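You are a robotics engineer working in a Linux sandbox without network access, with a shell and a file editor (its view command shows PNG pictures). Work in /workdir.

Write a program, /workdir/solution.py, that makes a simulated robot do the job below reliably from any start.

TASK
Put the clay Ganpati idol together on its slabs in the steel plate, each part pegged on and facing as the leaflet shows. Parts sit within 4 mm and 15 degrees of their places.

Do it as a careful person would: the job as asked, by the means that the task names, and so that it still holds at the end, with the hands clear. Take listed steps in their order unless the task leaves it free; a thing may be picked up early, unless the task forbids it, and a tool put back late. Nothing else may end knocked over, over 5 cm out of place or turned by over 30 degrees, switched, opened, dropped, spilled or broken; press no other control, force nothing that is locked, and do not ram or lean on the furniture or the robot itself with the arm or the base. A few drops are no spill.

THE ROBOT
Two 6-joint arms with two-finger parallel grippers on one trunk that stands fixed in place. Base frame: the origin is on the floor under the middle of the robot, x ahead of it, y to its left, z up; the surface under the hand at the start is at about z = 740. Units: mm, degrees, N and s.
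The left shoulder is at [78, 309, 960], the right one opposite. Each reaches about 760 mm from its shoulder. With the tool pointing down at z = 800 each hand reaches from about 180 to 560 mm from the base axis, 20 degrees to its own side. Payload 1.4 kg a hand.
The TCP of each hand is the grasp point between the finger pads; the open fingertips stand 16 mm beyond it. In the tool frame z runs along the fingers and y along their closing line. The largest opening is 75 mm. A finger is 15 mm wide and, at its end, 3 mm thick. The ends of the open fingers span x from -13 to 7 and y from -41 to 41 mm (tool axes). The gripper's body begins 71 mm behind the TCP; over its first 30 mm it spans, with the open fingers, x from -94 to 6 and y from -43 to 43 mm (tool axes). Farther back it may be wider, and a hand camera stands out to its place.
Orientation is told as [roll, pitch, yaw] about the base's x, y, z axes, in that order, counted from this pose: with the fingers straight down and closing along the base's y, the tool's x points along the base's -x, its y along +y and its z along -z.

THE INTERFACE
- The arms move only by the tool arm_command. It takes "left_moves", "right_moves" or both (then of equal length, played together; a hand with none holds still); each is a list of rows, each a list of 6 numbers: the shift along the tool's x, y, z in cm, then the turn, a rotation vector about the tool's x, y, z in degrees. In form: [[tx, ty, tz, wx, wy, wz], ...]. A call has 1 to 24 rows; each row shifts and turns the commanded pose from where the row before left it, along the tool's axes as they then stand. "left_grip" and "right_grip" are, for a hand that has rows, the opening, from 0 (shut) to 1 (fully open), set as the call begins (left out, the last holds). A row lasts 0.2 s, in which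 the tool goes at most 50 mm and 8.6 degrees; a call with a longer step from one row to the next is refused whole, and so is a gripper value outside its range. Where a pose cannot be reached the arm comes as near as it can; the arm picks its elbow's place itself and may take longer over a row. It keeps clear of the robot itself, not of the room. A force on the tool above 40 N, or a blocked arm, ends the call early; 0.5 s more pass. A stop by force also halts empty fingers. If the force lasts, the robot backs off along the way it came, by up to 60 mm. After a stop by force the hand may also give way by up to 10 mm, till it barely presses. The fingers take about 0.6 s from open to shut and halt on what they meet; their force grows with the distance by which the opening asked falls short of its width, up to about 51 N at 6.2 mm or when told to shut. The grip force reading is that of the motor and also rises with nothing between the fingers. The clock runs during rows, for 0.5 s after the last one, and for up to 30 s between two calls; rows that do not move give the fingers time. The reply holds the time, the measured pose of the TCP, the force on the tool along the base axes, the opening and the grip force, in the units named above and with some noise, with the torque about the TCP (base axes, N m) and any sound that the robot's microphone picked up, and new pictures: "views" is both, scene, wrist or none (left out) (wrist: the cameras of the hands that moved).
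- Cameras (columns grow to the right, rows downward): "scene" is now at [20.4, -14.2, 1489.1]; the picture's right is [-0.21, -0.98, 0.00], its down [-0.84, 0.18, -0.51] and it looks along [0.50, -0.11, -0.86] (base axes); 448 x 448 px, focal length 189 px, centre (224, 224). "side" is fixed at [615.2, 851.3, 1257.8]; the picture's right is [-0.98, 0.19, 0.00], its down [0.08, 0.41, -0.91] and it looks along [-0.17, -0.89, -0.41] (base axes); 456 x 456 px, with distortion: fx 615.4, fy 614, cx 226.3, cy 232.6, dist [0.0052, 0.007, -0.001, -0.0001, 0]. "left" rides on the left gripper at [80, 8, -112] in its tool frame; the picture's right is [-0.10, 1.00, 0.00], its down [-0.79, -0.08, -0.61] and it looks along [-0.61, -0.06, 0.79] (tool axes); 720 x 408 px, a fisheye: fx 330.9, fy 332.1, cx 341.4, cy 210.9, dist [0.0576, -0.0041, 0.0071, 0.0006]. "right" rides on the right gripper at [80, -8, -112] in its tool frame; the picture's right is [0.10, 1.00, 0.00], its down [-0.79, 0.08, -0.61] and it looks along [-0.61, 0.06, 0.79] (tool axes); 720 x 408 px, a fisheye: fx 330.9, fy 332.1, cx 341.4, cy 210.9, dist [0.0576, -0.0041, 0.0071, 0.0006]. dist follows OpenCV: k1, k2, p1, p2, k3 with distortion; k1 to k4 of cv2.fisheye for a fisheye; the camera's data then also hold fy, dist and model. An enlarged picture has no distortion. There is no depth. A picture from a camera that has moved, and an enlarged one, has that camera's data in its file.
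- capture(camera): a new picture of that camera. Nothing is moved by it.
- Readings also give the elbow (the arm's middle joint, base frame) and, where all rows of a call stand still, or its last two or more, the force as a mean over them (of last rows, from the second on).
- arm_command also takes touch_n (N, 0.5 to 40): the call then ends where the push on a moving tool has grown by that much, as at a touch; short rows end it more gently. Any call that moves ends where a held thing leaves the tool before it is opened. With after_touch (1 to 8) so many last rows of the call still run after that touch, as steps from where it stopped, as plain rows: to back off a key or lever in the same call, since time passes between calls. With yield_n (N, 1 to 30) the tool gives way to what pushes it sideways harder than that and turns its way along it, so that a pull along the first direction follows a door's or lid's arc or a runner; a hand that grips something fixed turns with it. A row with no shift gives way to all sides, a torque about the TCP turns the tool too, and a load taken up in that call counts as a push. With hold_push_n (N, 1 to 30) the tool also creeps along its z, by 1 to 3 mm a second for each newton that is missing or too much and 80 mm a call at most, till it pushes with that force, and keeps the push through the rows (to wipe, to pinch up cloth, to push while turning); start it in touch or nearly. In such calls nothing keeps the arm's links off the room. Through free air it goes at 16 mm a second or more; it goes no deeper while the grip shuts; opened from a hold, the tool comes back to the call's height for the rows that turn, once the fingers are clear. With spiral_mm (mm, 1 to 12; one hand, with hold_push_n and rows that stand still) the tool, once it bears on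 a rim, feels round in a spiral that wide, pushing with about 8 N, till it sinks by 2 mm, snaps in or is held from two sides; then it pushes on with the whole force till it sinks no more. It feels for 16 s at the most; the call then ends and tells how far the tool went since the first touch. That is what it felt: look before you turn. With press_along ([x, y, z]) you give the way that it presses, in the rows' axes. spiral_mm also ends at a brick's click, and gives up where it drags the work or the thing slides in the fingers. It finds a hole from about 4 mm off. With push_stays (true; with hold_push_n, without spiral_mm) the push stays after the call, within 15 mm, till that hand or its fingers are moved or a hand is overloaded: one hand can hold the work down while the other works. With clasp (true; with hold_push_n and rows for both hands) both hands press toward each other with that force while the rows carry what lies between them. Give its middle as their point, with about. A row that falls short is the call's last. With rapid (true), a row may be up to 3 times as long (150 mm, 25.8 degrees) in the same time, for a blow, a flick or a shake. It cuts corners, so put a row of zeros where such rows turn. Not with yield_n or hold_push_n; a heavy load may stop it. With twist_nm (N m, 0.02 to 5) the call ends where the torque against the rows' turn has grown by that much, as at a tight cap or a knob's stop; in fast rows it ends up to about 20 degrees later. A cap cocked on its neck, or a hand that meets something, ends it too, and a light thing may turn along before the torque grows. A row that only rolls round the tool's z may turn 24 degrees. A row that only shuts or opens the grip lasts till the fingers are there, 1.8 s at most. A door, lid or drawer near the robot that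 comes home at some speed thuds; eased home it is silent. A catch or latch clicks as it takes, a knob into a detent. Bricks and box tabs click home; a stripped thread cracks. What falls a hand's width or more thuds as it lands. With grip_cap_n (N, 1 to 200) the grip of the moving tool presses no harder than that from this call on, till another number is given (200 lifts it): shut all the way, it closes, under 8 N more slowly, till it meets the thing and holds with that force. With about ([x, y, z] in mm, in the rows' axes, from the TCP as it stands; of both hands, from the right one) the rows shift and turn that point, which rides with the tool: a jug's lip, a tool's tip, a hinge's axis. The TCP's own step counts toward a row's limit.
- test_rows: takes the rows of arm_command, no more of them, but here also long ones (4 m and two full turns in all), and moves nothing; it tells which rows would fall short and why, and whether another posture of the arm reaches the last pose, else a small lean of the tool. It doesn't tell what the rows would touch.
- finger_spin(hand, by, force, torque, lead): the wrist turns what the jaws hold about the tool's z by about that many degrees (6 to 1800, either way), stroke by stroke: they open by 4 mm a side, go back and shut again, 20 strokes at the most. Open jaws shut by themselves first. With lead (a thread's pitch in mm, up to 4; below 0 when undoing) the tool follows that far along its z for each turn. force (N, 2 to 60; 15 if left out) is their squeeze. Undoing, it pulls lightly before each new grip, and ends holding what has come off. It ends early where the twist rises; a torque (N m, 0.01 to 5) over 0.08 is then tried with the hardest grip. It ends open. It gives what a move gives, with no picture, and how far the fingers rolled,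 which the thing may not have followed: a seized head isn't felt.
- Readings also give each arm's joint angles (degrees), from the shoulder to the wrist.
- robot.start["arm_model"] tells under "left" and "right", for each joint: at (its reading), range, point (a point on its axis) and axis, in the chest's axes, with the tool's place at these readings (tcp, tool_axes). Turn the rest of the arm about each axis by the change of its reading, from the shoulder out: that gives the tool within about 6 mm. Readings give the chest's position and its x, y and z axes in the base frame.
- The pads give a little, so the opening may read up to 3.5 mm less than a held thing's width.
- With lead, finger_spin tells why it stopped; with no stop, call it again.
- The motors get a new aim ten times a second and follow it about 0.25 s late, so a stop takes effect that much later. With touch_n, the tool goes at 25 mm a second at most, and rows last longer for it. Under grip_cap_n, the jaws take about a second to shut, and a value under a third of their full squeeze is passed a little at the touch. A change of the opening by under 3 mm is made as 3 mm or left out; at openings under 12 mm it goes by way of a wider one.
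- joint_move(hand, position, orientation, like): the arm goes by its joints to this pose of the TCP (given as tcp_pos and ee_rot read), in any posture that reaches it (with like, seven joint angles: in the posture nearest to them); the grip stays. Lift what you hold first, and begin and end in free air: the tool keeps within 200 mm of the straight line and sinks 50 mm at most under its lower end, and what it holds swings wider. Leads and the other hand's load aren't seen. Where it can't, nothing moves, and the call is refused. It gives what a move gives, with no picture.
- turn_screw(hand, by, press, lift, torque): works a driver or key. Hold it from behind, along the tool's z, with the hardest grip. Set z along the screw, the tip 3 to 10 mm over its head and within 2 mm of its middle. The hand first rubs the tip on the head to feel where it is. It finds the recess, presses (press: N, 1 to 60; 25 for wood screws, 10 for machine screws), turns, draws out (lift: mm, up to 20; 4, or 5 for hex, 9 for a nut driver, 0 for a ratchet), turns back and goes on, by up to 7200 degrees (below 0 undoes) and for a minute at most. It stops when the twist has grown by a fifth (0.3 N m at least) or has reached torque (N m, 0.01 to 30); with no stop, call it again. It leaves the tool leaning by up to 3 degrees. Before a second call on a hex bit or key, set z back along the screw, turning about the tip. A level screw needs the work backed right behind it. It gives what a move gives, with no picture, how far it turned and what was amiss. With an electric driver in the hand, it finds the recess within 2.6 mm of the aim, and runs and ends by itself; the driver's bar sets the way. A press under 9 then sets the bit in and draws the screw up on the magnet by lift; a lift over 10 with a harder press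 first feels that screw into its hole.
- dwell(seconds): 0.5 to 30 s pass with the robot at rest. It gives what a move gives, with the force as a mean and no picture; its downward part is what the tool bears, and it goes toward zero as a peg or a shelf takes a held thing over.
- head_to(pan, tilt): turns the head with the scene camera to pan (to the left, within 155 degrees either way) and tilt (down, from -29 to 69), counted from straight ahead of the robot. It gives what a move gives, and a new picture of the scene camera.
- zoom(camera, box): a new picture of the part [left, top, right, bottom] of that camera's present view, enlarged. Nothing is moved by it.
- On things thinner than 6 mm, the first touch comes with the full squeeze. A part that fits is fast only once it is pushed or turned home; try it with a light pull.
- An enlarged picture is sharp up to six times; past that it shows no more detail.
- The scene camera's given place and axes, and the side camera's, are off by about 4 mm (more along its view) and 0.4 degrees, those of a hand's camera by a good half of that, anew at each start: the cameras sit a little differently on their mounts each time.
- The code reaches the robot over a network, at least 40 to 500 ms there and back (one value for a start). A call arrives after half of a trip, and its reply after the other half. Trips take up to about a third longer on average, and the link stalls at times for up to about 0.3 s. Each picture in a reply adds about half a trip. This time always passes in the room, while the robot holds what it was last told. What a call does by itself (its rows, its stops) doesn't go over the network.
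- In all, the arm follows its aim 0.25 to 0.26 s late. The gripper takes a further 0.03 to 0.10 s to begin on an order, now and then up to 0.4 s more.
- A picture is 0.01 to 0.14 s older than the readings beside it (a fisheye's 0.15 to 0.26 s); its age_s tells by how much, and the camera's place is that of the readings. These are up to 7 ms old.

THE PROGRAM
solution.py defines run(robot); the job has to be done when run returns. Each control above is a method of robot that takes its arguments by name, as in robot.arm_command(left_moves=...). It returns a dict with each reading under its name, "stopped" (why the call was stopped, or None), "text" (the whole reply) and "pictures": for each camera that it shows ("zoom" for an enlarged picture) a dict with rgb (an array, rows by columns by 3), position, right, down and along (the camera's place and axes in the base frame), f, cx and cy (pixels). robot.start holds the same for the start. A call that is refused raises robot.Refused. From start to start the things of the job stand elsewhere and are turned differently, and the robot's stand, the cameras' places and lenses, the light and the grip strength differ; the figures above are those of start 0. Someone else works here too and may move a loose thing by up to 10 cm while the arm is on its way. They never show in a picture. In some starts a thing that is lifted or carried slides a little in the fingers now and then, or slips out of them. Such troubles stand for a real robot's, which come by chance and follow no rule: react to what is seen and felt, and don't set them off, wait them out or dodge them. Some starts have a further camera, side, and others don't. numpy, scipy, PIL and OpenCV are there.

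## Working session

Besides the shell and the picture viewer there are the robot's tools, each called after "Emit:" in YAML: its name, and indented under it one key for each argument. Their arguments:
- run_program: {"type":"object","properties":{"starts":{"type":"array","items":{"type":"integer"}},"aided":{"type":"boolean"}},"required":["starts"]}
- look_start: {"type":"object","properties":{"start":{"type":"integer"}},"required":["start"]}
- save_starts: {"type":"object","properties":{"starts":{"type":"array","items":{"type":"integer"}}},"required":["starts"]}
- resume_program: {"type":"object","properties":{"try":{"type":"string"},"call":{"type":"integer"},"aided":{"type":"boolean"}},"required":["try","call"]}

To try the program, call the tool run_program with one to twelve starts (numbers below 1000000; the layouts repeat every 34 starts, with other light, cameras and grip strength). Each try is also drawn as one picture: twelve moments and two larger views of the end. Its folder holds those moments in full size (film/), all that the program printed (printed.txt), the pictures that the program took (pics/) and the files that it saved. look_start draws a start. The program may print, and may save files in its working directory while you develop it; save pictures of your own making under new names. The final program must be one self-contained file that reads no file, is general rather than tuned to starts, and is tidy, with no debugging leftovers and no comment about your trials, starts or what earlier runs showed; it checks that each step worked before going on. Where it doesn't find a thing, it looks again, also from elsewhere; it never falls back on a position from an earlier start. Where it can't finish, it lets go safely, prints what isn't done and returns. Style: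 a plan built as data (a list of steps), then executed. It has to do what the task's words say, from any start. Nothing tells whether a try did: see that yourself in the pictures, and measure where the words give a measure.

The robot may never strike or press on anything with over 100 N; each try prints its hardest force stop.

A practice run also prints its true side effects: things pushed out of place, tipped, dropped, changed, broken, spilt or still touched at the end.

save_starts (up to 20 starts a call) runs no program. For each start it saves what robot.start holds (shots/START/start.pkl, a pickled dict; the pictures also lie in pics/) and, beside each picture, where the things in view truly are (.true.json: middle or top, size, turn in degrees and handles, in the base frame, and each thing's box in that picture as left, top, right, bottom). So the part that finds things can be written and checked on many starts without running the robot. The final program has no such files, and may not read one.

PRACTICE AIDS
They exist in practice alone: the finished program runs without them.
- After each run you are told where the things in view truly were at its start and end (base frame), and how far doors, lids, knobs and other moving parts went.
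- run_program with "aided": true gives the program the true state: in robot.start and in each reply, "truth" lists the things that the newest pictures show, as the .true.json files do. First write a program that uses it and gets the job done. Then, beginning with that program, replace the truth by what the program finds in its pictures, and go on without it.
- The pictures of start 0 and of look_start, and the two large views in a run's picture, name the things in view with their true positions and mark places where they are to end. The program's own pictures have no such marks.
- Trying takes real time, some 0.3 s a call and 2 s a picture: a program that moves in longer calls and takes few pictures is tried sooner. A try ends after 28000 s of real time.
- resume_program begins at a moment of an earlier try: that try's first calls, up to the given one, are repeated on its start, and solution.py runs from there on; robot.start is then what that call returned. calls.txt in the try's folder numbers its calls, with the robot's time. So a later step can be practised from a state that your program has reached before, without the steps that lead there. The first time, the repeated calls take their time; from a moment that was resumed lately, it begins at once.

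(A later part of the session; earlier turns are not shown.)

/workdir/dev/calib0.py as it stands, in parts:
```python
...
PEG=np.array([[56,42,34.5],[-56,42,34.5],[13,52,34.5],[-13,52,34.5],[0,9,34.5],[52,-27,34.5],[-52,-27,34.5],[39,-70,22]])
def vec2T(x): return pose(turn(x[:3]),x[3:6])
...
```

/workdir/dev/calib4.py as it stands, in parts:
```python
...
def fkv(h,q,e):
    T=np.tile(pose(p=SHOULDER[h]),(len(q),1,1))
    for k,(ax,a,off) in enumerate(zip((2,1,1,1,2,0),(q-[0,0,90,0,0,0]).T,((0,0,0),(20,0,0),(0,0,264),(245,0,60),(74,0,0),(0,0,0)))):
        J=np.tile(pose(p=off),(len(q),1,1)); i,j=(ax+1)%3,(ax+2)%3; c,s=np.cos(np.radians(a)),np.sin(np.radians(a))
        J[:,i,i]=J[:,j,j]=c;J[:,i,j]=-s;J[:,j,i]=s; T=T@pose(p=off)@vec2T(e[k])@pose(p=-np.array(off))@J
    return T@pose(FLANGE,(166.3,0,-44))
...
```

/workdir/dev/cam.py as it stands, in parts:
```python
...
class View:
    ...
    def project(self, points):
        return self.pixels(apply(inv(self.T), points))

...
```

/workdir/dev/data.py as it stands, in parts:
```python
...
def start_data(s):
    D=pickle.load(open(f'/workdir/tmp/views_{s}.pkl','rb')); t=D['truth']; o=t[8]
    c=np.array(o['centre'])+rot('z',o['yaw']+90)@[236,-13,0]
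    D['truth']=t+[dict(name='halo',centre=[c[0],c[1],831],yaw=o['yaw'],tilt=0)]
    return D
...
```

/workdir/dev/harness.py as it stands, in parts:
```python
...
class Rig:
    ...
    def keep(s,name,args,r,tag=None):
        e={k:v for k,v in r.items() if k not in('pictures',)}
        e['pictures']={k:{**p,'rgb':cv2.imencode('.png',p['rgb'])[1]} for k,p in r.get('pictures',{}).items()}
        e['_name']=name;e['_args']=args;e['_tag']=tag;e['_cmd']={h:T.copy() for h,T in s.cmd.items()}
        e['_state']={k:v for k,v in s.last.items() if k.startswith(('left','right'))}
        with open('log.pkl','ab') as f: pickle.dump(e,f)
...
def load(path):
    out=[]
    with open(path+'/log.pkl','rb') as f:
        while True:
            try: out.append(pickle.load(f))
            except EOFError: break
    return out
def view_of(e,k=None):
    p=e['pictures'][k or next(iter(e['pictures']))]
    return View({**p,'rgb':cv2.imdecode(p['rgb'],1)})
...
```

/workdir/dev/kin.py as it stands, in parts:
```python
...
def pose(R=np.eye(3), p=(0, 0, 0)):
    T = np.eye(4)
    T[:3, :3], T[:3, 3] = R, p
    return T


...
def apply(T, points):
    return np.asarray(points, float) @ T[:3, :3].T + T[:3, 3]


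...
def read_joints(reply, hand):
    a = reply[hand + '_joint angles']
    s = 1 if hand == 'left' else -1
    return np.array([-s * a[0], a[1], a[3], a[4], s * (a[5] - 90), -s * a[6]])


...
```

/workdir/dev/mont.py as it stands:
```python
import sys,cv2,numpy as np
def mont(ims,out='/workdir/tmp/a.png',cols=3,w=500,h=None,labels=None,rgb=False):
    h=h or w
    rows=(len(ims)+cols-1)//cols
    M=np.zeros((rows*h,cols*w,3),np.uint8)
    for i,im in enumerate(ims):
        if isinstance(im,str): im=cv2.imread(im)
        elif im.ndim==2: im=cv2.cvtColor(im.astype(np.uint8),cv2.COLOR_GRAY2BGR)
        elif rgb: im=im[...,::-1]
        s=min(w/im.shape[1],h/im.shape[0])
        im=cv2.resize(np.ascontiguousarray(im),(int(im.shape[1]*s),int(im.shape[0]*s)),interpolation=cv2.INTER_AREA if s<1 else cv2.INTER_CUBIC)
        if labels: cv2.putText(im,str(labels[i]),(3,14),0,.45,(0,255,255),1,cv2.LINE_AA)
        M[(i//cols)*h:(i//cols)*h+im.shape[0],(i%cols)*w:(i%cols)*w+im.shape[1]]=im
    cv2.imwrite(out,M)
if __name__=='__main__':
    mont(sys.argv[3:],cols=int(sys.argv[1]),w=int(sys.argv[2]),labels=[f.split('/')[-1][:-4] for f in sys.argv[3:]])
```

View /workdir/tmp/b.png

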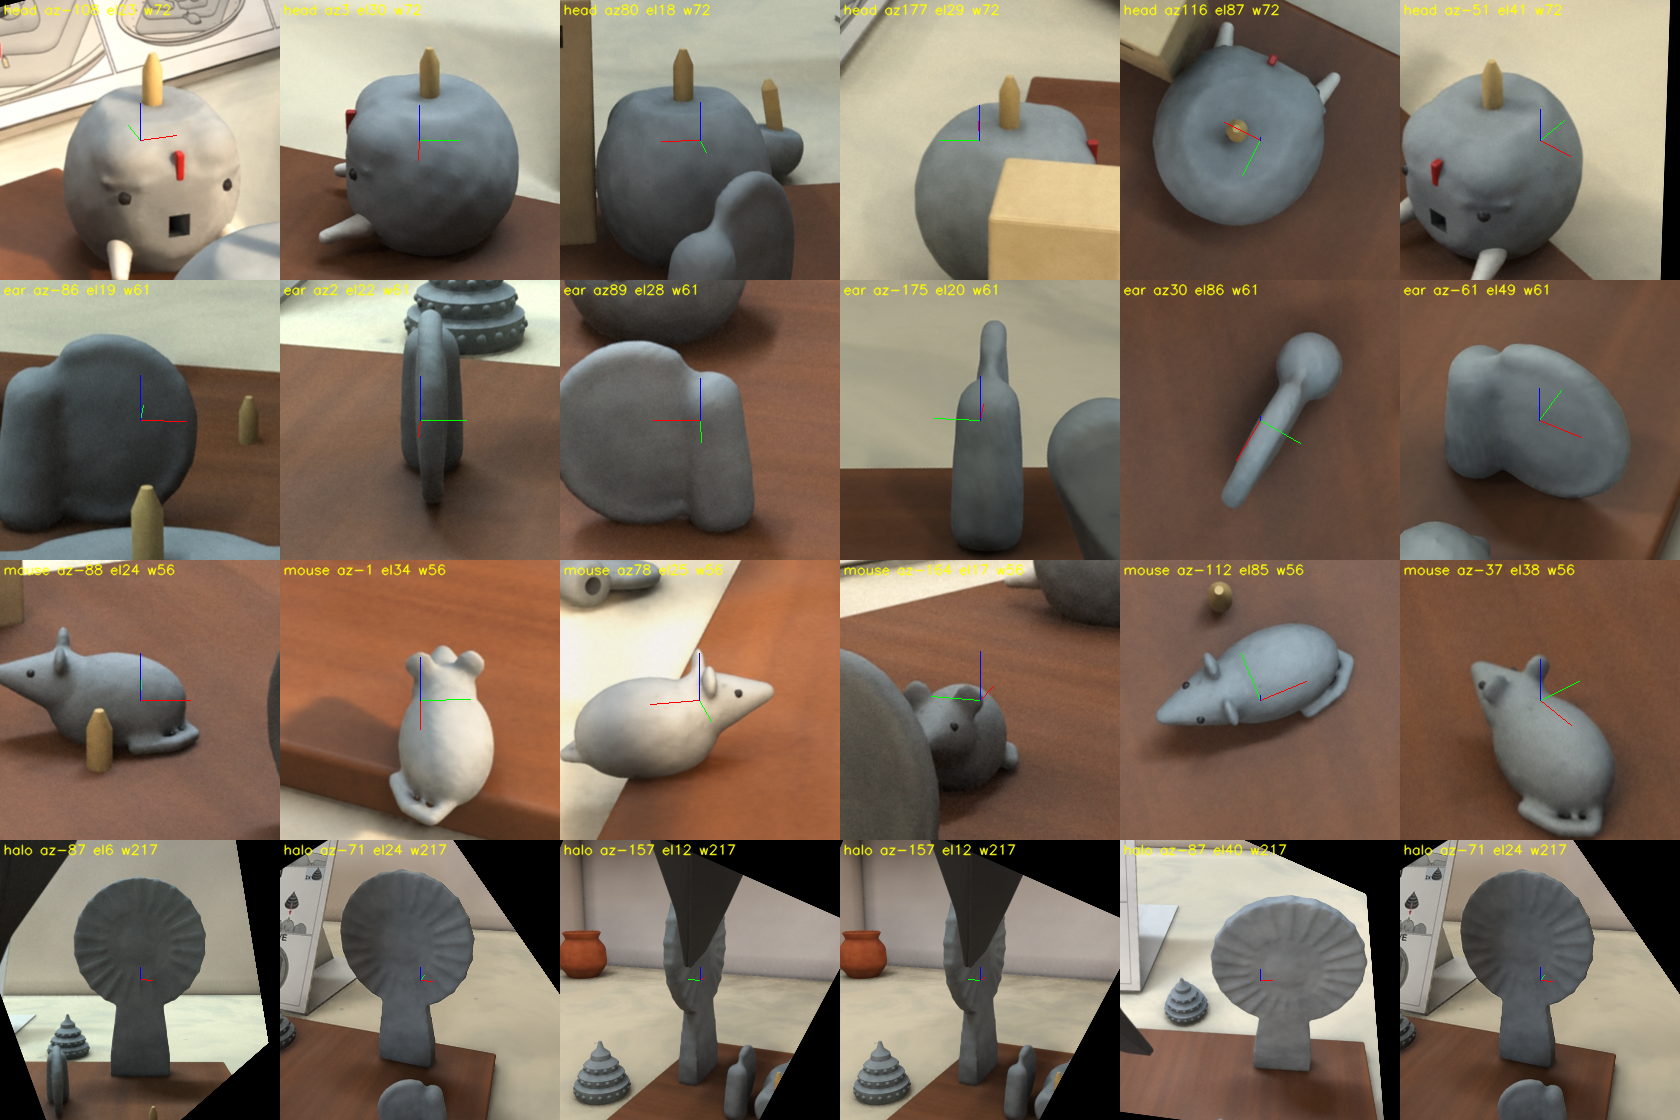

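View /workdir/tmp/a.png

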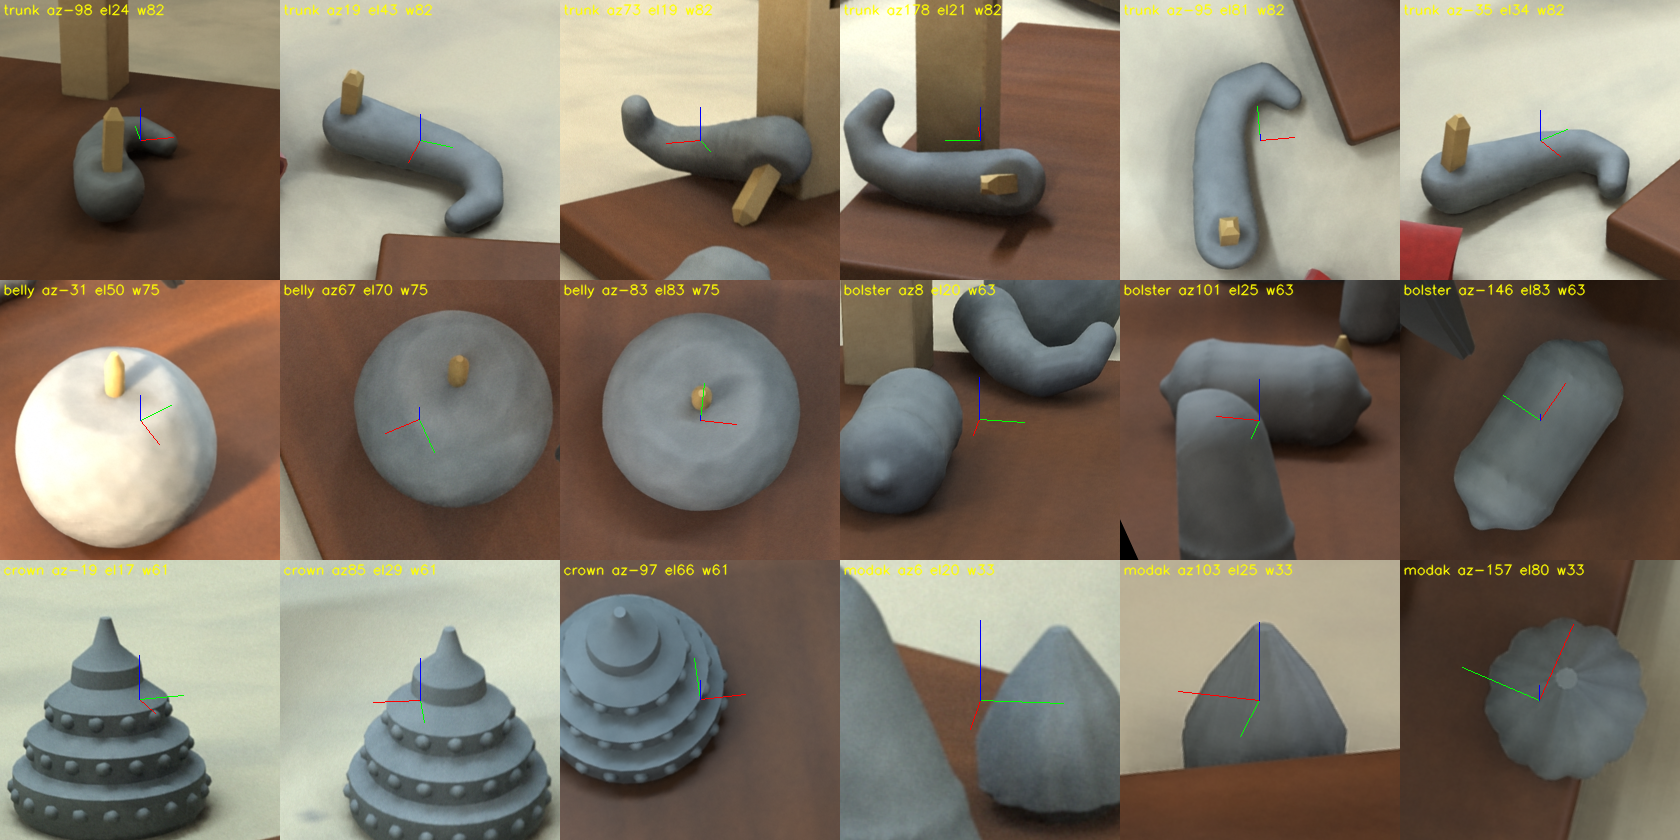

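```bash
cd /workdir; cat > tmp/v3.py <<'EOF'
import sys; sys.path.insert(0,'/workdir/dev')
from data import *
from calib0 import PEG
ims=[]
for s in (6,7,4):
    D=start_data(s); print(s,D['x'])
    L=load(f'runs/007_start{s}')
    e=[e for e in L if e['_tag']=='base'][0]; v=view_of(e); im=v.rgb.copy(); b=D['truth'][0]
    B=pose(rot('z',b['yaw']),[*b['centre'][:2],740])
    for p in v.project(apply(B,PEG)): cv2.circle(im,(int(p[0]),int(p[1])),3,(255,0,0))
    for p in v.project(apply(B,[[150*np.cos(a),150*np.sin(a),22] for a in np.arange(0,6.3,.2)])): cv2.circle(im,(int(p[0]),int(p[1])),2,(0,255,0))
    ims.append(im)
mont(ims,rgb=True,w=448)
EOF
python3 tmp/v3.py
```

```text
6 [ 17.4 -11.9  -3.4  -3.5  -0.5   0.5  -3.3   2.3  -1.2  -0.1   0.1   0.    2.1   0.7  -6.   -3.8  -1.    1.4   3.8   1.8  -1.9  -0.1  -0.3  -0.1  -0.1  -5.3  -2.8  -0.3   1.1   2.9   0.8   2.2  -8.6]
7 [15.2 -4.7 -2.3 -1.7  0.  -0.5 -2.1 -0.5  1.2 -0.2 -0.1 -0.  -1.3 -1.3 -3.9 -1.9 -0.4  0.4  1.5 -0.4 -0.9 -0.3 -0.  -0.  -0.  -2.  -1.1  0.4  0.9  1.8  1.5 -1.2 -4.8]
4 [-11.    4.9   1.4   1.5   0.4  -0.1   2.7   1.1   2.3   0.    0.1   0.1   0.2  -2.8  -0.8   2.5  -2.1   1.4  -2.2  -1.1  -0.7   0.    0.    0.   -1.   -1.9  -3.3  -0.   -0.6  -1.6  -0.8   0.3  -1.2]
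```

View /workdir/tmp/a.png

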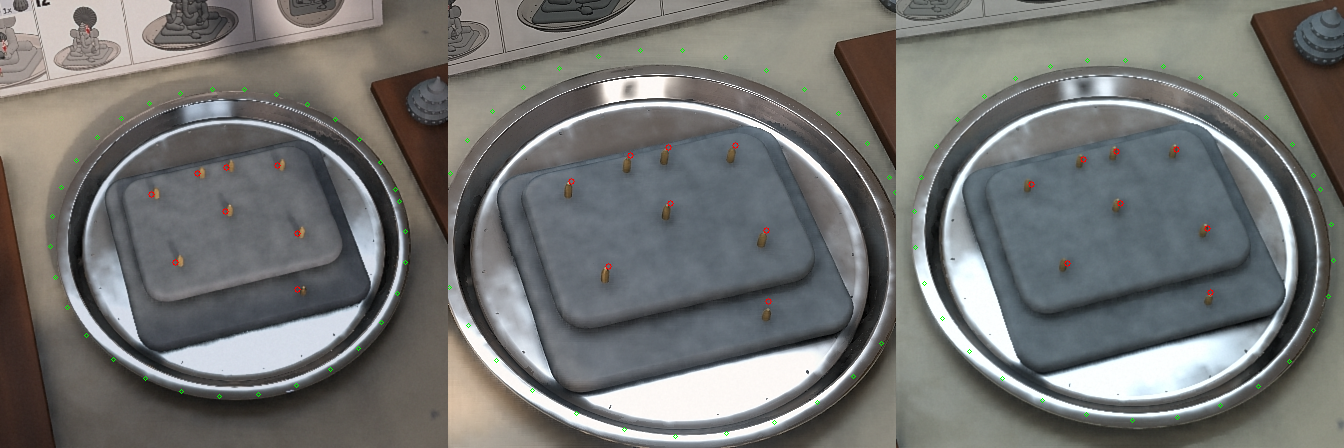

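```bash
cd /workdir; cat > dev/calib5.py <<'EOF'
import sys; sys.path.insert(0,'/workdir/dev')
exec(open('dev/calib4.py').read().split('def test')[0])
np.set_printoptions(precision=1)
X=[]
for k,d in enumerate(R):
    for h in ('left','right'):
      M,(q,t,lag,uv,w,qj)=d[h]; P=apply(d['B'],PEG)
      def res(x):
        qq=q+x[:6]+t*[0,.033,0,.3,0,0]+lag*[-.37,-.07,-.07,-.1,-.1,-.2]+np.tanh(t/.05)*[0,0,0,.1,.1,0]
        e=np.zeros((6,6)); e[0,3:]=x[12:15]; e[0,:2]=x[15:17]
        C=fkv(h,qq,e)@M@vec2T(x[6:12]); p=np.einsum('nji,nkj->nki',C[:,:3,:3],P[None]-C[:,None,:3,3])
        return ((p[...,:2]/p[...,2:]-uv)*w[...,None])[w>0].ravel()
      sig=np.r_[1,1,1,2,2,3,.15,.15,.15,1.5,1.5,4,15,15,15,.5,.5]
      f=lambda x:(lambda r:np.r_[r/(1+(r/1.5)**2)**.25/1.0,x/sig])(res(x))
      r=least_squares(f,np.zeros(17)); X.append(r.x); x=r.x
      T0=fk(h,[0,30,90,60,0,0]); T1=fk(h,np.array([0,30,90,60,0,0])+x[:6])
      if k<8: print(k,h[0],'%.2f'%(np.median(abs(res(r.x)))*1.5),x[:6],x[9:12],x[12:15],x[15:],T1[:3,3]-T0[:3,3])
np.set_printoptions(precision=2);X=np.array(X);print(X.mean(0));print(X.std(0))
EOF
python3 dev/calib5.py 2>&1 | grep -v Warn
```

```text
0 l 0.50 [-0.1 -0.4  0.5  2.1 -0.3  0.1] [-0.2  0.3 -3.3] [ 9.5  3.  -2.5] [ 0.2 -0.3] [-11.2  -1.7   2.4]
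0 r 0.47 [-0.1 -0.   0.3  2.  -0.3  1. ] [ 0.6 -0.4 -3.7] [ 5.9  0.8 -1.9] [ 0.1 -0.6] [-9.5 -1.   0.9]
1 l 0.53 [ 0.3  0.4 -0.1  0.6 -1.4  0.5] [-0.  -1.2  3.6] [ 1.1  3.9 -0.3] [ 0.4 -0.8] [-2.7 -2.  -1.4]
1 r 0.54 [ 0.3 -0.6  0.8  0.2 -1.5  2. ] [ 0.9  0.8 -5.6] [ 1.4  0.6 -1.3] [-0.1 -0.6] [-4.4 -0.6  0.6]
2 l 0.49 [-0.7  0.1  0.3  1.6  2.4  4.8] [ 1.7 -0.4  0.6] [ 4.4 -5.9 -2.3] [ 0.  -0.8] [-8.2  6.5  0.1]
2 r 0.45 [ 0.2 -0.6  0.6  1.7 -1.1  2.8] [ 1.7  0.1 -0.9] [ 6.6  0.1 -2.6] [-0.2 -0.5] [-9.4  0.5  2.9]
3 l 0.59 [-1.   0.3  0.4 -1.6  2.3 -0.3] [ 1.6 -2.   0.3] [-5.  -0.4  2.8] [-0.1 -0.7] [ 4.1 -0.1 -4.3]
3 r 0.23 [-0.2 -0.2  1.1 -3.  -1.5 -5.5] [-0.1 -0.6  0.9] [-10.2   9.4   7. ] [-0.1 -0.3] [  7.4 -10.2  -4.5]
4 l 0.77 [ 1.3  0.1  0.3 -1.  -2.2 -1.7] [-1.7  0.1 -0.2] [-8.8  0.7  0.1] [-0.2 -0.3] [ 2.5  0.3 -2.2]
4 r 0.53 [-0.9 -1.   0.8 -1.5  1.9 -2.7] [-0.4 -2.1  2.8] [-6.8  1.8  1.2] [-0.4 -0.2] [ 3.5 -1.9  1.8]
5 l 0.67 [ 0.7  0.3  0.1 -1.9 -0.3  0.3] [-1.   0.1  0.2] [-14.1  -2.1   3. ] [-0.3 -0.1] [ 7.3  3.6 -3.1]
5 r 0.61 [ 0.4  0.3  0.6 -4.1 -0.6  0.8] [-0.4 -2.5 -7.2] [-16.3  -2.    5.8] [-0.2 -0.8] [13.2  1.5 -6.7]
6 l 0.60 [ 0.   0.2 -0.1  2.9  0.9  1.9] [ 0.4 -2.  -1.2] [ 8.8 -2.9 -1.5] [ 0.4 -0.5] [-11.8   4.    1.9]
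6 r 0.39 [ 0.8 -0.2  0.7 -2.3 -1.1 -0.9] [-0.5 -1.4 -4.1] [-7.7 -0.6  4. ] [ 0.  -0.5] [ 6.6  1.1 -2.6]
7 l 0.62 [ 0.8  0.5 -0.4  4.1 -0.5  1.5] [ 1.8 -1.2  3.2] [ 6.9 -2.6 -2.7] [ 0.  -0.3] [-15.5   4.5   2.2]
7 r 0.27 [ 0.2 -0.8  0.8  0.2 -0.8 -1.8] [ 0.6 -0.3  2.4] [1.1 2.7 0.4] [-0.5 -0.4] [-4.1 -2.6  2. ]
[-0.04 -0.1   0.35 -0.08 -0.07 -0.54  0.    0.   -0.    0.19 -0.74 -0.46 -1.47  1.18  0.41  0.03 -0.48]
[0.62 0.4  0.41 2.23 1.6  2.44 0.12 0.09 0.06 1.2  1.25 3.21 9.8  3.84 2.73 0.27 0.21]
```

```bash
cd /workdir; cat > dev/calib6.py <<'EOF'
import sys; sys.path.insert(0,'/workdir/dev')
exec(open('dev/calib4.py').read().split('def test')[0])
np.set_printoptions(precision=2)
runs=[2,9,13,0,1,3,4,5,6,7,10,14,15,17,19]
Q0=[{h:read_joints(pickle.load(open(f'shots/{s}/start.pkl','rb')),h) for h in('left','right')} for s in runs]
sig=np.r_[.7,.7,.7,2,2,2.5,.15,.15,.15,1.5,1.5,3.5,3,3,3]
def res(d,h,q0,x,g,mode):
    M,(q,t,lag,uv,w,qj)=d[h]; P=apply(d['B']@pose(rot('z',x[15]),[x[16],x[17],0]),PEG*[1+g[0],1+g[0],1]+[0,g[2],g[1]])
    qs=q+t*np.r_[0,g[3:7],0]+lag*g[7:13]+np.tanh(t/.05)*np.r_[0,0,0,g[13:15],0]+np.r_[0,g[15:18],0,0]; Z=np.zeros((6,6))
    T=fkv(h,qs+x[:6],Z)
    if mode=='start': ref=q0[None]
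    if mode=='nominal': ref=np.array([[g[18]*(1 if h=='right' else -1)*10,30+10*g[19],90+10*g[20],60+10*g[21],0,0]])
    if mode=='own': ref=q
    if mode!='none':
        T[:,:3,3]-=(1+g[22])*(fkv(h,ref+x[:6],Z)-fkv(h,ref,Z))[:,:3,3]
    T[:,:3,3]+=x[12:15]*(4 if mode=='none' else 1)+g[23:26]
    C=T@M@vec2T(x[6:12]); p=np.einsum('nji,nkj->nki',C[:,:3,:3],P[None]-C[:,None,:3,3])
    return np.r_[((p[...,:2]/p[...,2:]-uv)*w[...,None])[w>0].ravel()/1.0,x/np.r_[sig,.3,.3,.3]]
for mode in sys.argv[1:]:
  g=np.zeros(26); g[3:15]=[.033,0,.3,0,-.37,-.07,-.07,-.1,-.1,-.2,.1,.1]; I=[(d,h,q[h]) for d,q in zip(R,Q0) for h in('left','right')]; X=[np.zeros(18) for _ in I]
  for it in range(7):
    H=np.eye(26)*1e-1;b=np.zeros(26); keep=[]; cost=0
    for (d,h,q0),x in zip(I,X):
        z=np.r_[x,g]; f=lambda z:res(d,h,q0,z[:18],z[18:],mode); r=f(z); J=np.stack([(f(z+e*1e-4)-r)/1e-4 for e in np.eye(44)],1)
        w=1/np.sqrt(1+r**2); w[-18:]=1; A=J.T@(J*w[:,None]); c=J.T@(r*w); Ai=np.linalg.inv(A[:18,:18]); cost+=(2*(np.sqrt(1+r[:-18]**2)-1)).sum()+(r[-18:]**2).sum()
        H+=A[18:,18:]-A[18:,:18]@Ai@A[:18,18:]; b+=c[18:]-A[18:,:18]@Ai@c[:18]; keep.append((Ai,A[:18,18:],c[:18]))
    dg=-np.linalg.solve(H,b)*(it>0); g+=dg
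    for x,(Ai,Ab,c) in zip(X,keep): x-=Ai@(c+Ab@dg)
  print(mode,cost,np.median(abs(np.concatenate([res(d,h,q0,x,g,mode)[:-18] for (d,h,q0),x in zip(I,X)])))*1.5); print(g); print(np.std(X,0))
EOF
(python3 dev/calib6.py none start > tmp/o1 & python3 dev/calib6.py nominal own > tmp/o2; wait) 2>&1 | grep -v Warn; cat tmp/o1 tmp/o2
```

```text
none 2090.706580562055 0.48755060679399315
[ 0.    0.15  0.07  0.06 -0.06  0.4   0.16 -0.42 -0.06 -0.03 -0.03  0.09 -0.24  0.1   0.11 -1.    0.92 -0.05  0.    0.    0.    0.    0.   -0.01  0.67 -0.15]
[0.49 0.33 0.39 2.19 1.62 2.44 0.12 0.08 0.06 1.19 1.24 3.22 2.31 0.92 0.68 0.1  0.   0.01]
start 2177.693525895899 0.4881696199664034
[ 0.   -0.01 -0.42  0.06 -0.06  0.4   0.17 -0.42 -0.06 -0.03 -0.03  0.09 -0.24  0.1   0.11 -1.    0.89 -0.28  0.    0.    0.    0.   -0.27 -1.4   0.5   0.01]
[0.48 0.36 0.4  2.17 1.63 2.44 0.12 0.09 0.06 1.19 1.26 3.21 3.44 3.42 1.8  0.19 0.03 0.03]
nominal 2088.777325212067 0.48739691376060823
[-0.    0.02 -0.06  0.07 -0.06  0.4   0.18 -0.42 -0.06 -0.03 -0.03  0.09 -0.24  0.1   0.11 -1.03  0.93 -0.07 -0.11 -1.9   1.89  0.01 -0.03 -0.16  0.37 -0.02]
[0.46 0.34 0.39 2.19 1.63 2.43 0.12 0.09 0.06 1.2  1.22 3.22 1.07 1.43 1.37 0.13 0.01 0.01]
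own 2344.4633581068674 0.49294687953367833
[ 0.    0.16  0.39  0.06 -0.06  0.39  0.13 -0.42 -0.06 -0.03 -0.04  0.09 -0.24  0.1   0.11 -0.98  0.89 -0.    0.    0.    0.    0.   -0.99  0.52  0.64 -0.16]
[0.58 0.35 0.39 2.12 1.62 2.4  0.12 0.08 0.06 1.19 1.33 3.25 7.28 2.83 2.31 0.25 0.03 0.07]
```

```bash
cd /workdir; ls; ls dev runs tmp | head -150
```

```text
dev
pics
runs
shots
solution.py
start0
tmp
dev:
__pycache__
calib0.py
calib1.py
calib2.py
calib3.py
calib4.py
calib5.py
calib6.py
cam.py
data.py
extract.py
harness.py
kin.py
mont.py

runs:
002_start1
003_start1
004_start1
005_start0
005_start12
005_start2
005_start3
006_start13
006_start2
006_start9
007_start0
007_start1
007_start10
007_start14
007_start15
007_start17
007_start19
007_start3
007_start4
007_start5
007_start6
007_start7
008_start13

tmp:
a.png
arm.py
b.png
dist.py
o1
o2
obs.pkl
obs3.pkl
v.py
v2.py
v3.py
views_0.pkl
views_1.pkl
views_10.pkl
views_14.pkl
views_15.pkl
views_17.pkl
views_19.pkl
views_3.pkl
views_4.pkl
views_5.pkl
views_6.pkl
views_7.pkl
```

```bash
cd /workdir/dev; cat kin.py cam.py harness.py
```

```text
import numpy as np
import cv2
from scipy.spatial.transform import Rotation

# ------------------------------------------------------------------ poses

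def unit(v):
    v = np.asarray(v, float)
    return v / np.linalg.norm(v, axis=-1, keepdims=True)


def rot(axis, degrees):
    """Rotation matrix about an axis (a vector, or 'x', 'y', 'z')."""
    axis = np.eye(3)['xyz'.index(axis)] if isinstance(axis, str) else unit(axis)
    return Rotation.from_rotvec(axis * np.radians(degrees)).as_matrix()


def pose(R=np.eye(3), p=(0, 0, 0)):
    T = np.eye(4)
    T[:3, :3], T[:3, 3] = R, p
    return T


def inv(T):
    return pose(T[:3, :3].T, -T[:3, :3].T @ T[:3, 3])


def apply(T, points):
    return np.asarray(points, float) @ T[:3, :3].T + T[:3, 3]


def shifted(T, by):
    return pose(T[:3, :3], T[:3, 3] + np.asarray(by, float))


def rotvec(R):
    """Rotation vector in degrees."""
    return np.degrees(Rotation.from_matrix(R).as_rotvec())


def turn(vector):
    return Rotation.from_rotvec(np.radians(vector)).as_matrix()


DOWN = np.diag([-1.0, 1.0, -1.0])
SHOULDER = {'left': np.array([60.0, 300.0, 960.0]), 'right': np.array([60.0, -300.0, 960.0])}
FLANGE = np.array([[0, 0, 1.0], [0, 1, 0], [-1, 0, 0]])
LIMITS = np.array([[-148, 148], [-88, 118], [2, 175], [-88, 88], [-88, 88], [-118, 118.0]])


def read_pose(reply, hand):
    R = Rotation.from_euler('xyz', reply[hand + '_ee_rot'], degrees=True).as_matrix() @ DOWN
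    return pose(R, reply[hand + '_tcp_pos'])


def read_joints(reply, hand):
    a = reply[hand + '_joint angles']
    s = 1 if hand == 'left' else -1
    return np.array([-s * a[0], a[1], a[3], a[4], s * (a[5] - 90), -s * a[6]])


def frames(hand, q):
    T = pose(rot('z', q[0]), SHOULDER[hand])
    out = [T]
    for axis, angle, offset in (('y', q[1], (20, 0, 0)), ('y', q[2] - 90, (0, 0, 264)), ('y', q[3], (245, 0, 60)),
                                ('z', q[4], (74, 0, 0)), ('x', q[5], (0, 0, 0))):
        T = T @ pose(rot(axis, angle), offset)
        out.append(T)
    return out + [T @ pose(FLANGE, (166.3, 0, -44))]


def fk(hand, q):
    return frames(hand, q)[-1]


def ik(hand, T):
    """Joint angles for tool poses (..., 4, 4), and the margin in degrees to the nearest limit."""
    R, p = T[..., :3, :3], T[..., :3, 3]
    w = p - 166.3 * R[..., 2] - 44 * R[..., 0] - SHOULDER[hand]
    q1 = np.arctan2(w[..., 1], w[..., 0])
    M = R @ FLANGE.T
    c, s = np.cos(q1)[..., None], np.sin(q1)[..., None]
    n0, n1, n2 = c * M[..., 0, :] + s * M[..., 1, :], c * M[..., 1, :] - s * M[..., 0, :], M[..., 2, :]
    q5 = np.arcsin(np.clip(n1[..., 0], -1, 1))
    q6 = np.arctan2(-n1[..., 2], n1[..., 1])
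    pitch = np.arctan2(-n2[..., 0], n0[..., 0])
    r = np.hypot(w[..., 0], w[..., 1]) - 20 - 74 * np.cos(pitch)
    h = w[..., 2] + 74 * np.sin(pitch)
    upper, fore = 264.0, np.hypot(245, 60)
    cos_bend = (r * r + h * h - upper ** 2 - fore ** 2) / (2 * upper * fore)
    bend = np.arccos(np.clip(cos_bend, -1, 1))
    q2 = np.arctan2(r, h) - np.arctan2(fore * np.sin(bend), upper + fore * np.cos(bend))
    q3 = bend + np.arctan2(60, 245)
    q4 = (pitch - q2 - q3 + np.pi / 2 + np.pi) % (2 * np.pi) - np.pi
    q = np.degrees(np.stack([q1, q2, q3, q4, q5, q6], -1))
    margin = np.minimum(q - LIMITS[:, 0], LIMITS[:, 1] - q).min(-1)
    stretch = np.where(cos_bend < 1, np.degrees(bend) - 12, -12 - 100 * (cos_bend - 1))
    return q, np.minimum(margin, stretch)


def down_pose(p, yaw=0, tilt=0):
    return pose(rot('z', yaw) @ rot('y', -tilt) @ DOWN, p)


def rows_between(A, B, mm=45, deg=8):
    D = inv(A) @ B
    w = rotvec(D[:3, :3])
    n = int(max(1, np.ceil(np.linalg.norm(D[:3, 3]) / mm), np.ceil(np.linalg.norm(w) / deg)))
    step = turn(w / n)
    rows, R = [], np.eye(3)
    for _ in range(n):
        rows.append([*(R.T @ D[:3, 3] / n / 10), *(w / n)])
        R = R @ step
    return [[float(x) for x in r] for r in rows]
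import numpy as np, cv2
from kin import *

class View:
    """One picture with its camera: T maps camera axes (right, down, along) to the base frame."""
    def __init__(self, picture):
        self.rgb = picture.get('rgb')
        U, _, Vt = np.linalg.svd(np.stack([picture['right'], picture['down'], picture['along']], 1))
        self.T = pose(U @ Vt, picture['position'])
        self.f = np.array([picture['f'], picture.get('fy', picture['f'])])
        self.c = np.array([picture['cx'], picture['cy']])
        self.fisheye = np.asarray(picture['dist']) if picture.get('model') == 'fisheye' else None

    def pixels(self, P):
        """Pixels of points given in camera axes."""
        if self.fisheye is None:
            return P[..., :2] / np.maximum(P[..., 2:], 1.0) * self.f + self.c
        r = np.hypot(P[..., 0], P[..., 1]) + 1e-9
        a = np.arctan2(r, P[..., 2])
        k = self.fisheye
        d = a * (1 + a * a * (k[0] + a * a * (k[1] + a * a * (k[2] + a * a * k[3]))))
        return P[..., :2] * (d / r)[..., None] * self.f + self.c

    def project(self, points):
        return self.pixels(apply(inv(self.T), points))

    def rays(self, uv):
        m = (np.asarray(uv, float) - self.c) / self.f
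        if self.fisheye is None:
            d = np.concatenate([m, np.ones_like(m[..., :1])], -1)
        else:
            r = np.linalg.norm(m, axis=-1, keepdims=True) + 1e-9
            a, k = r.copy(), self.fisheye
            for _ in range(8):
                a = r / (1 + a * a * (k[0] + a * a * (k[1] + a * a * (k[2] + a * a * k[3]))))
            d = np.concatenate([m / r * np.sin(a), np.cos(a)], -1)
        return unit(d) @ self.T[:3, :3].T

    def on_plane(self, uv, z):
        d = self.rays(uv)
        return self.T[:3, 3] + d * ((z - self.T[2, 3]) / d[..., 2:])
import pickle,time,numpy as np,cv2
from kin import *
from cam import *
np.set_printoptions(precision=1,suppress=True,linewidth=200)
class Rig:
    """Experiment helper: tracks commanded poses and logs every call."""
    def __init__(s,robot):
        s.r=robot; s.last=robot.start; s.log=[]; s.n=0
        s.cmd={h:read_pose(robot.start,h) for h in ('left','right')}
        s.raw={k:View(p) for k,p in robot.start['pictures'].items()}
        s.keep('start',{},robot.start)
    def keep(s,name,args,r,tag=None):
        e={k:v for k,v in r.items() if k not in('pictures',)}
        e['pictures']={k:{**p,'rgb':cv2.imencode('.png',p['rgb'])[1]} for k,p in r.get('pictures',{}).items()}
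        e['_name']=name;e['_args']=args;e['_tag']=tag;e['_cmd']={h:T.copy() for h,T in s.cmd.items()}
        e['_state']={k:v for k,v in s.last.items() if k.startswith(('left','right'))}
        with open('log.pkl','ab') as f: pickle.dump(e,f)
    def call(s,name,tag=None,**a):
        r=getattr(s.r,name)(**a); s.n+=1
        if 'left_tcp_pos' in r: s.last=r
        for k,p in r.get('pictures',{}).items():
            if k!='zoom': s.raw[k]=View(p)
        s.keep(name,a,r,tag); return r
    def rows(s,h,rows,tag=None,**k):
        for i in range(0,len(rows),24):
            kk=dict(k)
            if i+24<len(rows): kk.pop('views',None)
            r=s.call('arm_command',tag=tag,**{h+'_moves':rows[i:i+24]},**kk)
            if r['stopped']: print('STOP',r['stopped']); break
        return r
    def go(s,h,T,mm=45,settle=0,**k):
        rows=rows_between(s.cmd[h],T,mm)+[[0]*6]*settle; s.cmd[h]=T
        return s.rows(h,rows,**k)
    def gojoint(s,h,T,settle=0,**k):
        q0=ik(h,s.cmd[h])[0];q1=ik(h,T)[0]
        n=int(np.ceil(np.abs(q1-q0).max()/4))+1
        P=[s.cmd[h]]+[fk(h,q0+(q1-q0)*t) for t in np.linspace(0,1,n+1)[1:]]
        keep=[P[0]]
        for a,b in zip(P[1:-1],P[2:]):
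            if len(rows_between(keep[-1],b))>1: keep.append(a)
        keep.append(T)
        rows=sum((rows_between(a,b) for a,b in zip(keep,keep[1:])),[])+[[0]*6]*settle
        s.cmd[h]=T
        return s.rows(h,rows,**k)
    def park(s,h):
        g=1 if h=='left' else -1
        s.go(h,shifted(s.cmd[h],(0,0,max(0,1000-s.cmd[h][2,3]))))
        return s.gojoint(h,fk(h,[g*100,-10,105,75,0,0]))
    def zoom(s,camera,uv,half,tag=None):
        H,W=s.raw[camera].rgb.shape[:2]
        u=np.clip(uv[0],half,W-half);v=np.clip(uv[1],half,H-half)
        r=s.call('zoom',tag=tag,camera=camera,box=[int(u-half),int(v-half),int(u-half)+int(2*half),int(v-half)+int(2*half)])
        return View(r['pictures']['zoom'])
def load(path):
    out=[]
    with open(path+'/log.pkl','rb') as f:
        while True:
            try: out.append(pickle.load(f))
            except EOFError: break
    return out
def view_of(e,k=None):
    p=e['pictures'][k or next(iter(e['pictures']))]
    return View({**p,'rgb':cv2.imdecode(p['rgb'],1)})
def hand_cloud():
    P=[[x,y,z] for x in(-15,8) for y in(-42,0,42) for z in (16,-20)]+[[x,y,z] for x in(-96,-45,8) for y in(-48,0,48) for z in (-55,-100)]
    P+=[[80+a,b,-112+c] for a in(-18,18) for b in(-26,26) for c in(-18,18)]+[[x,y,z] for x in(-125,-10) for y in(-35,35) for z in (-160,-230)]
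    return np.array(P,float)
def clear(h,T,base,zmin=835):
    P=apply(T,hand_cloud())
    if P[:,2].min()<zmin: return False
    rel=P-np.array([base[0],base[1],740])
    if ((rel[:,0]>130+0.4*np.clip(rel[:,2]-20,0,300))&(abs(rel[:,1])<260)&(rel[:,2]<340)).any(): return False
    if ((rel[:,0]>20)&(rel[:,1]<-200)&(rel[:,2]<200)).any(): return False
    return True
def path_clear(h,A,B,base,zmin=835):
    q0=ik(h,A)[0];q1=ik(h,B)[0]
    return all(clear(h,fk(h,q0+(q1-q0)*t),base,zmin) for t in np.linspace(0,1,14)[1:])
def mount(r,h):
    return inv(read_pose(r,h))@View(r['pictures'][h]).T
def aim(cam,target,roll,up=17):
    z=unit(np.asarray(target,float)-cam); x=unit(np.cross([0,0,1.],z)) if abs(z[2])<.999 else np.array([0,1.,0])
    R=np.stack([x,np.cross(z,x),z],1)@rot('z',roll)@rot('x',-up)
    return pose(R,cam)
```

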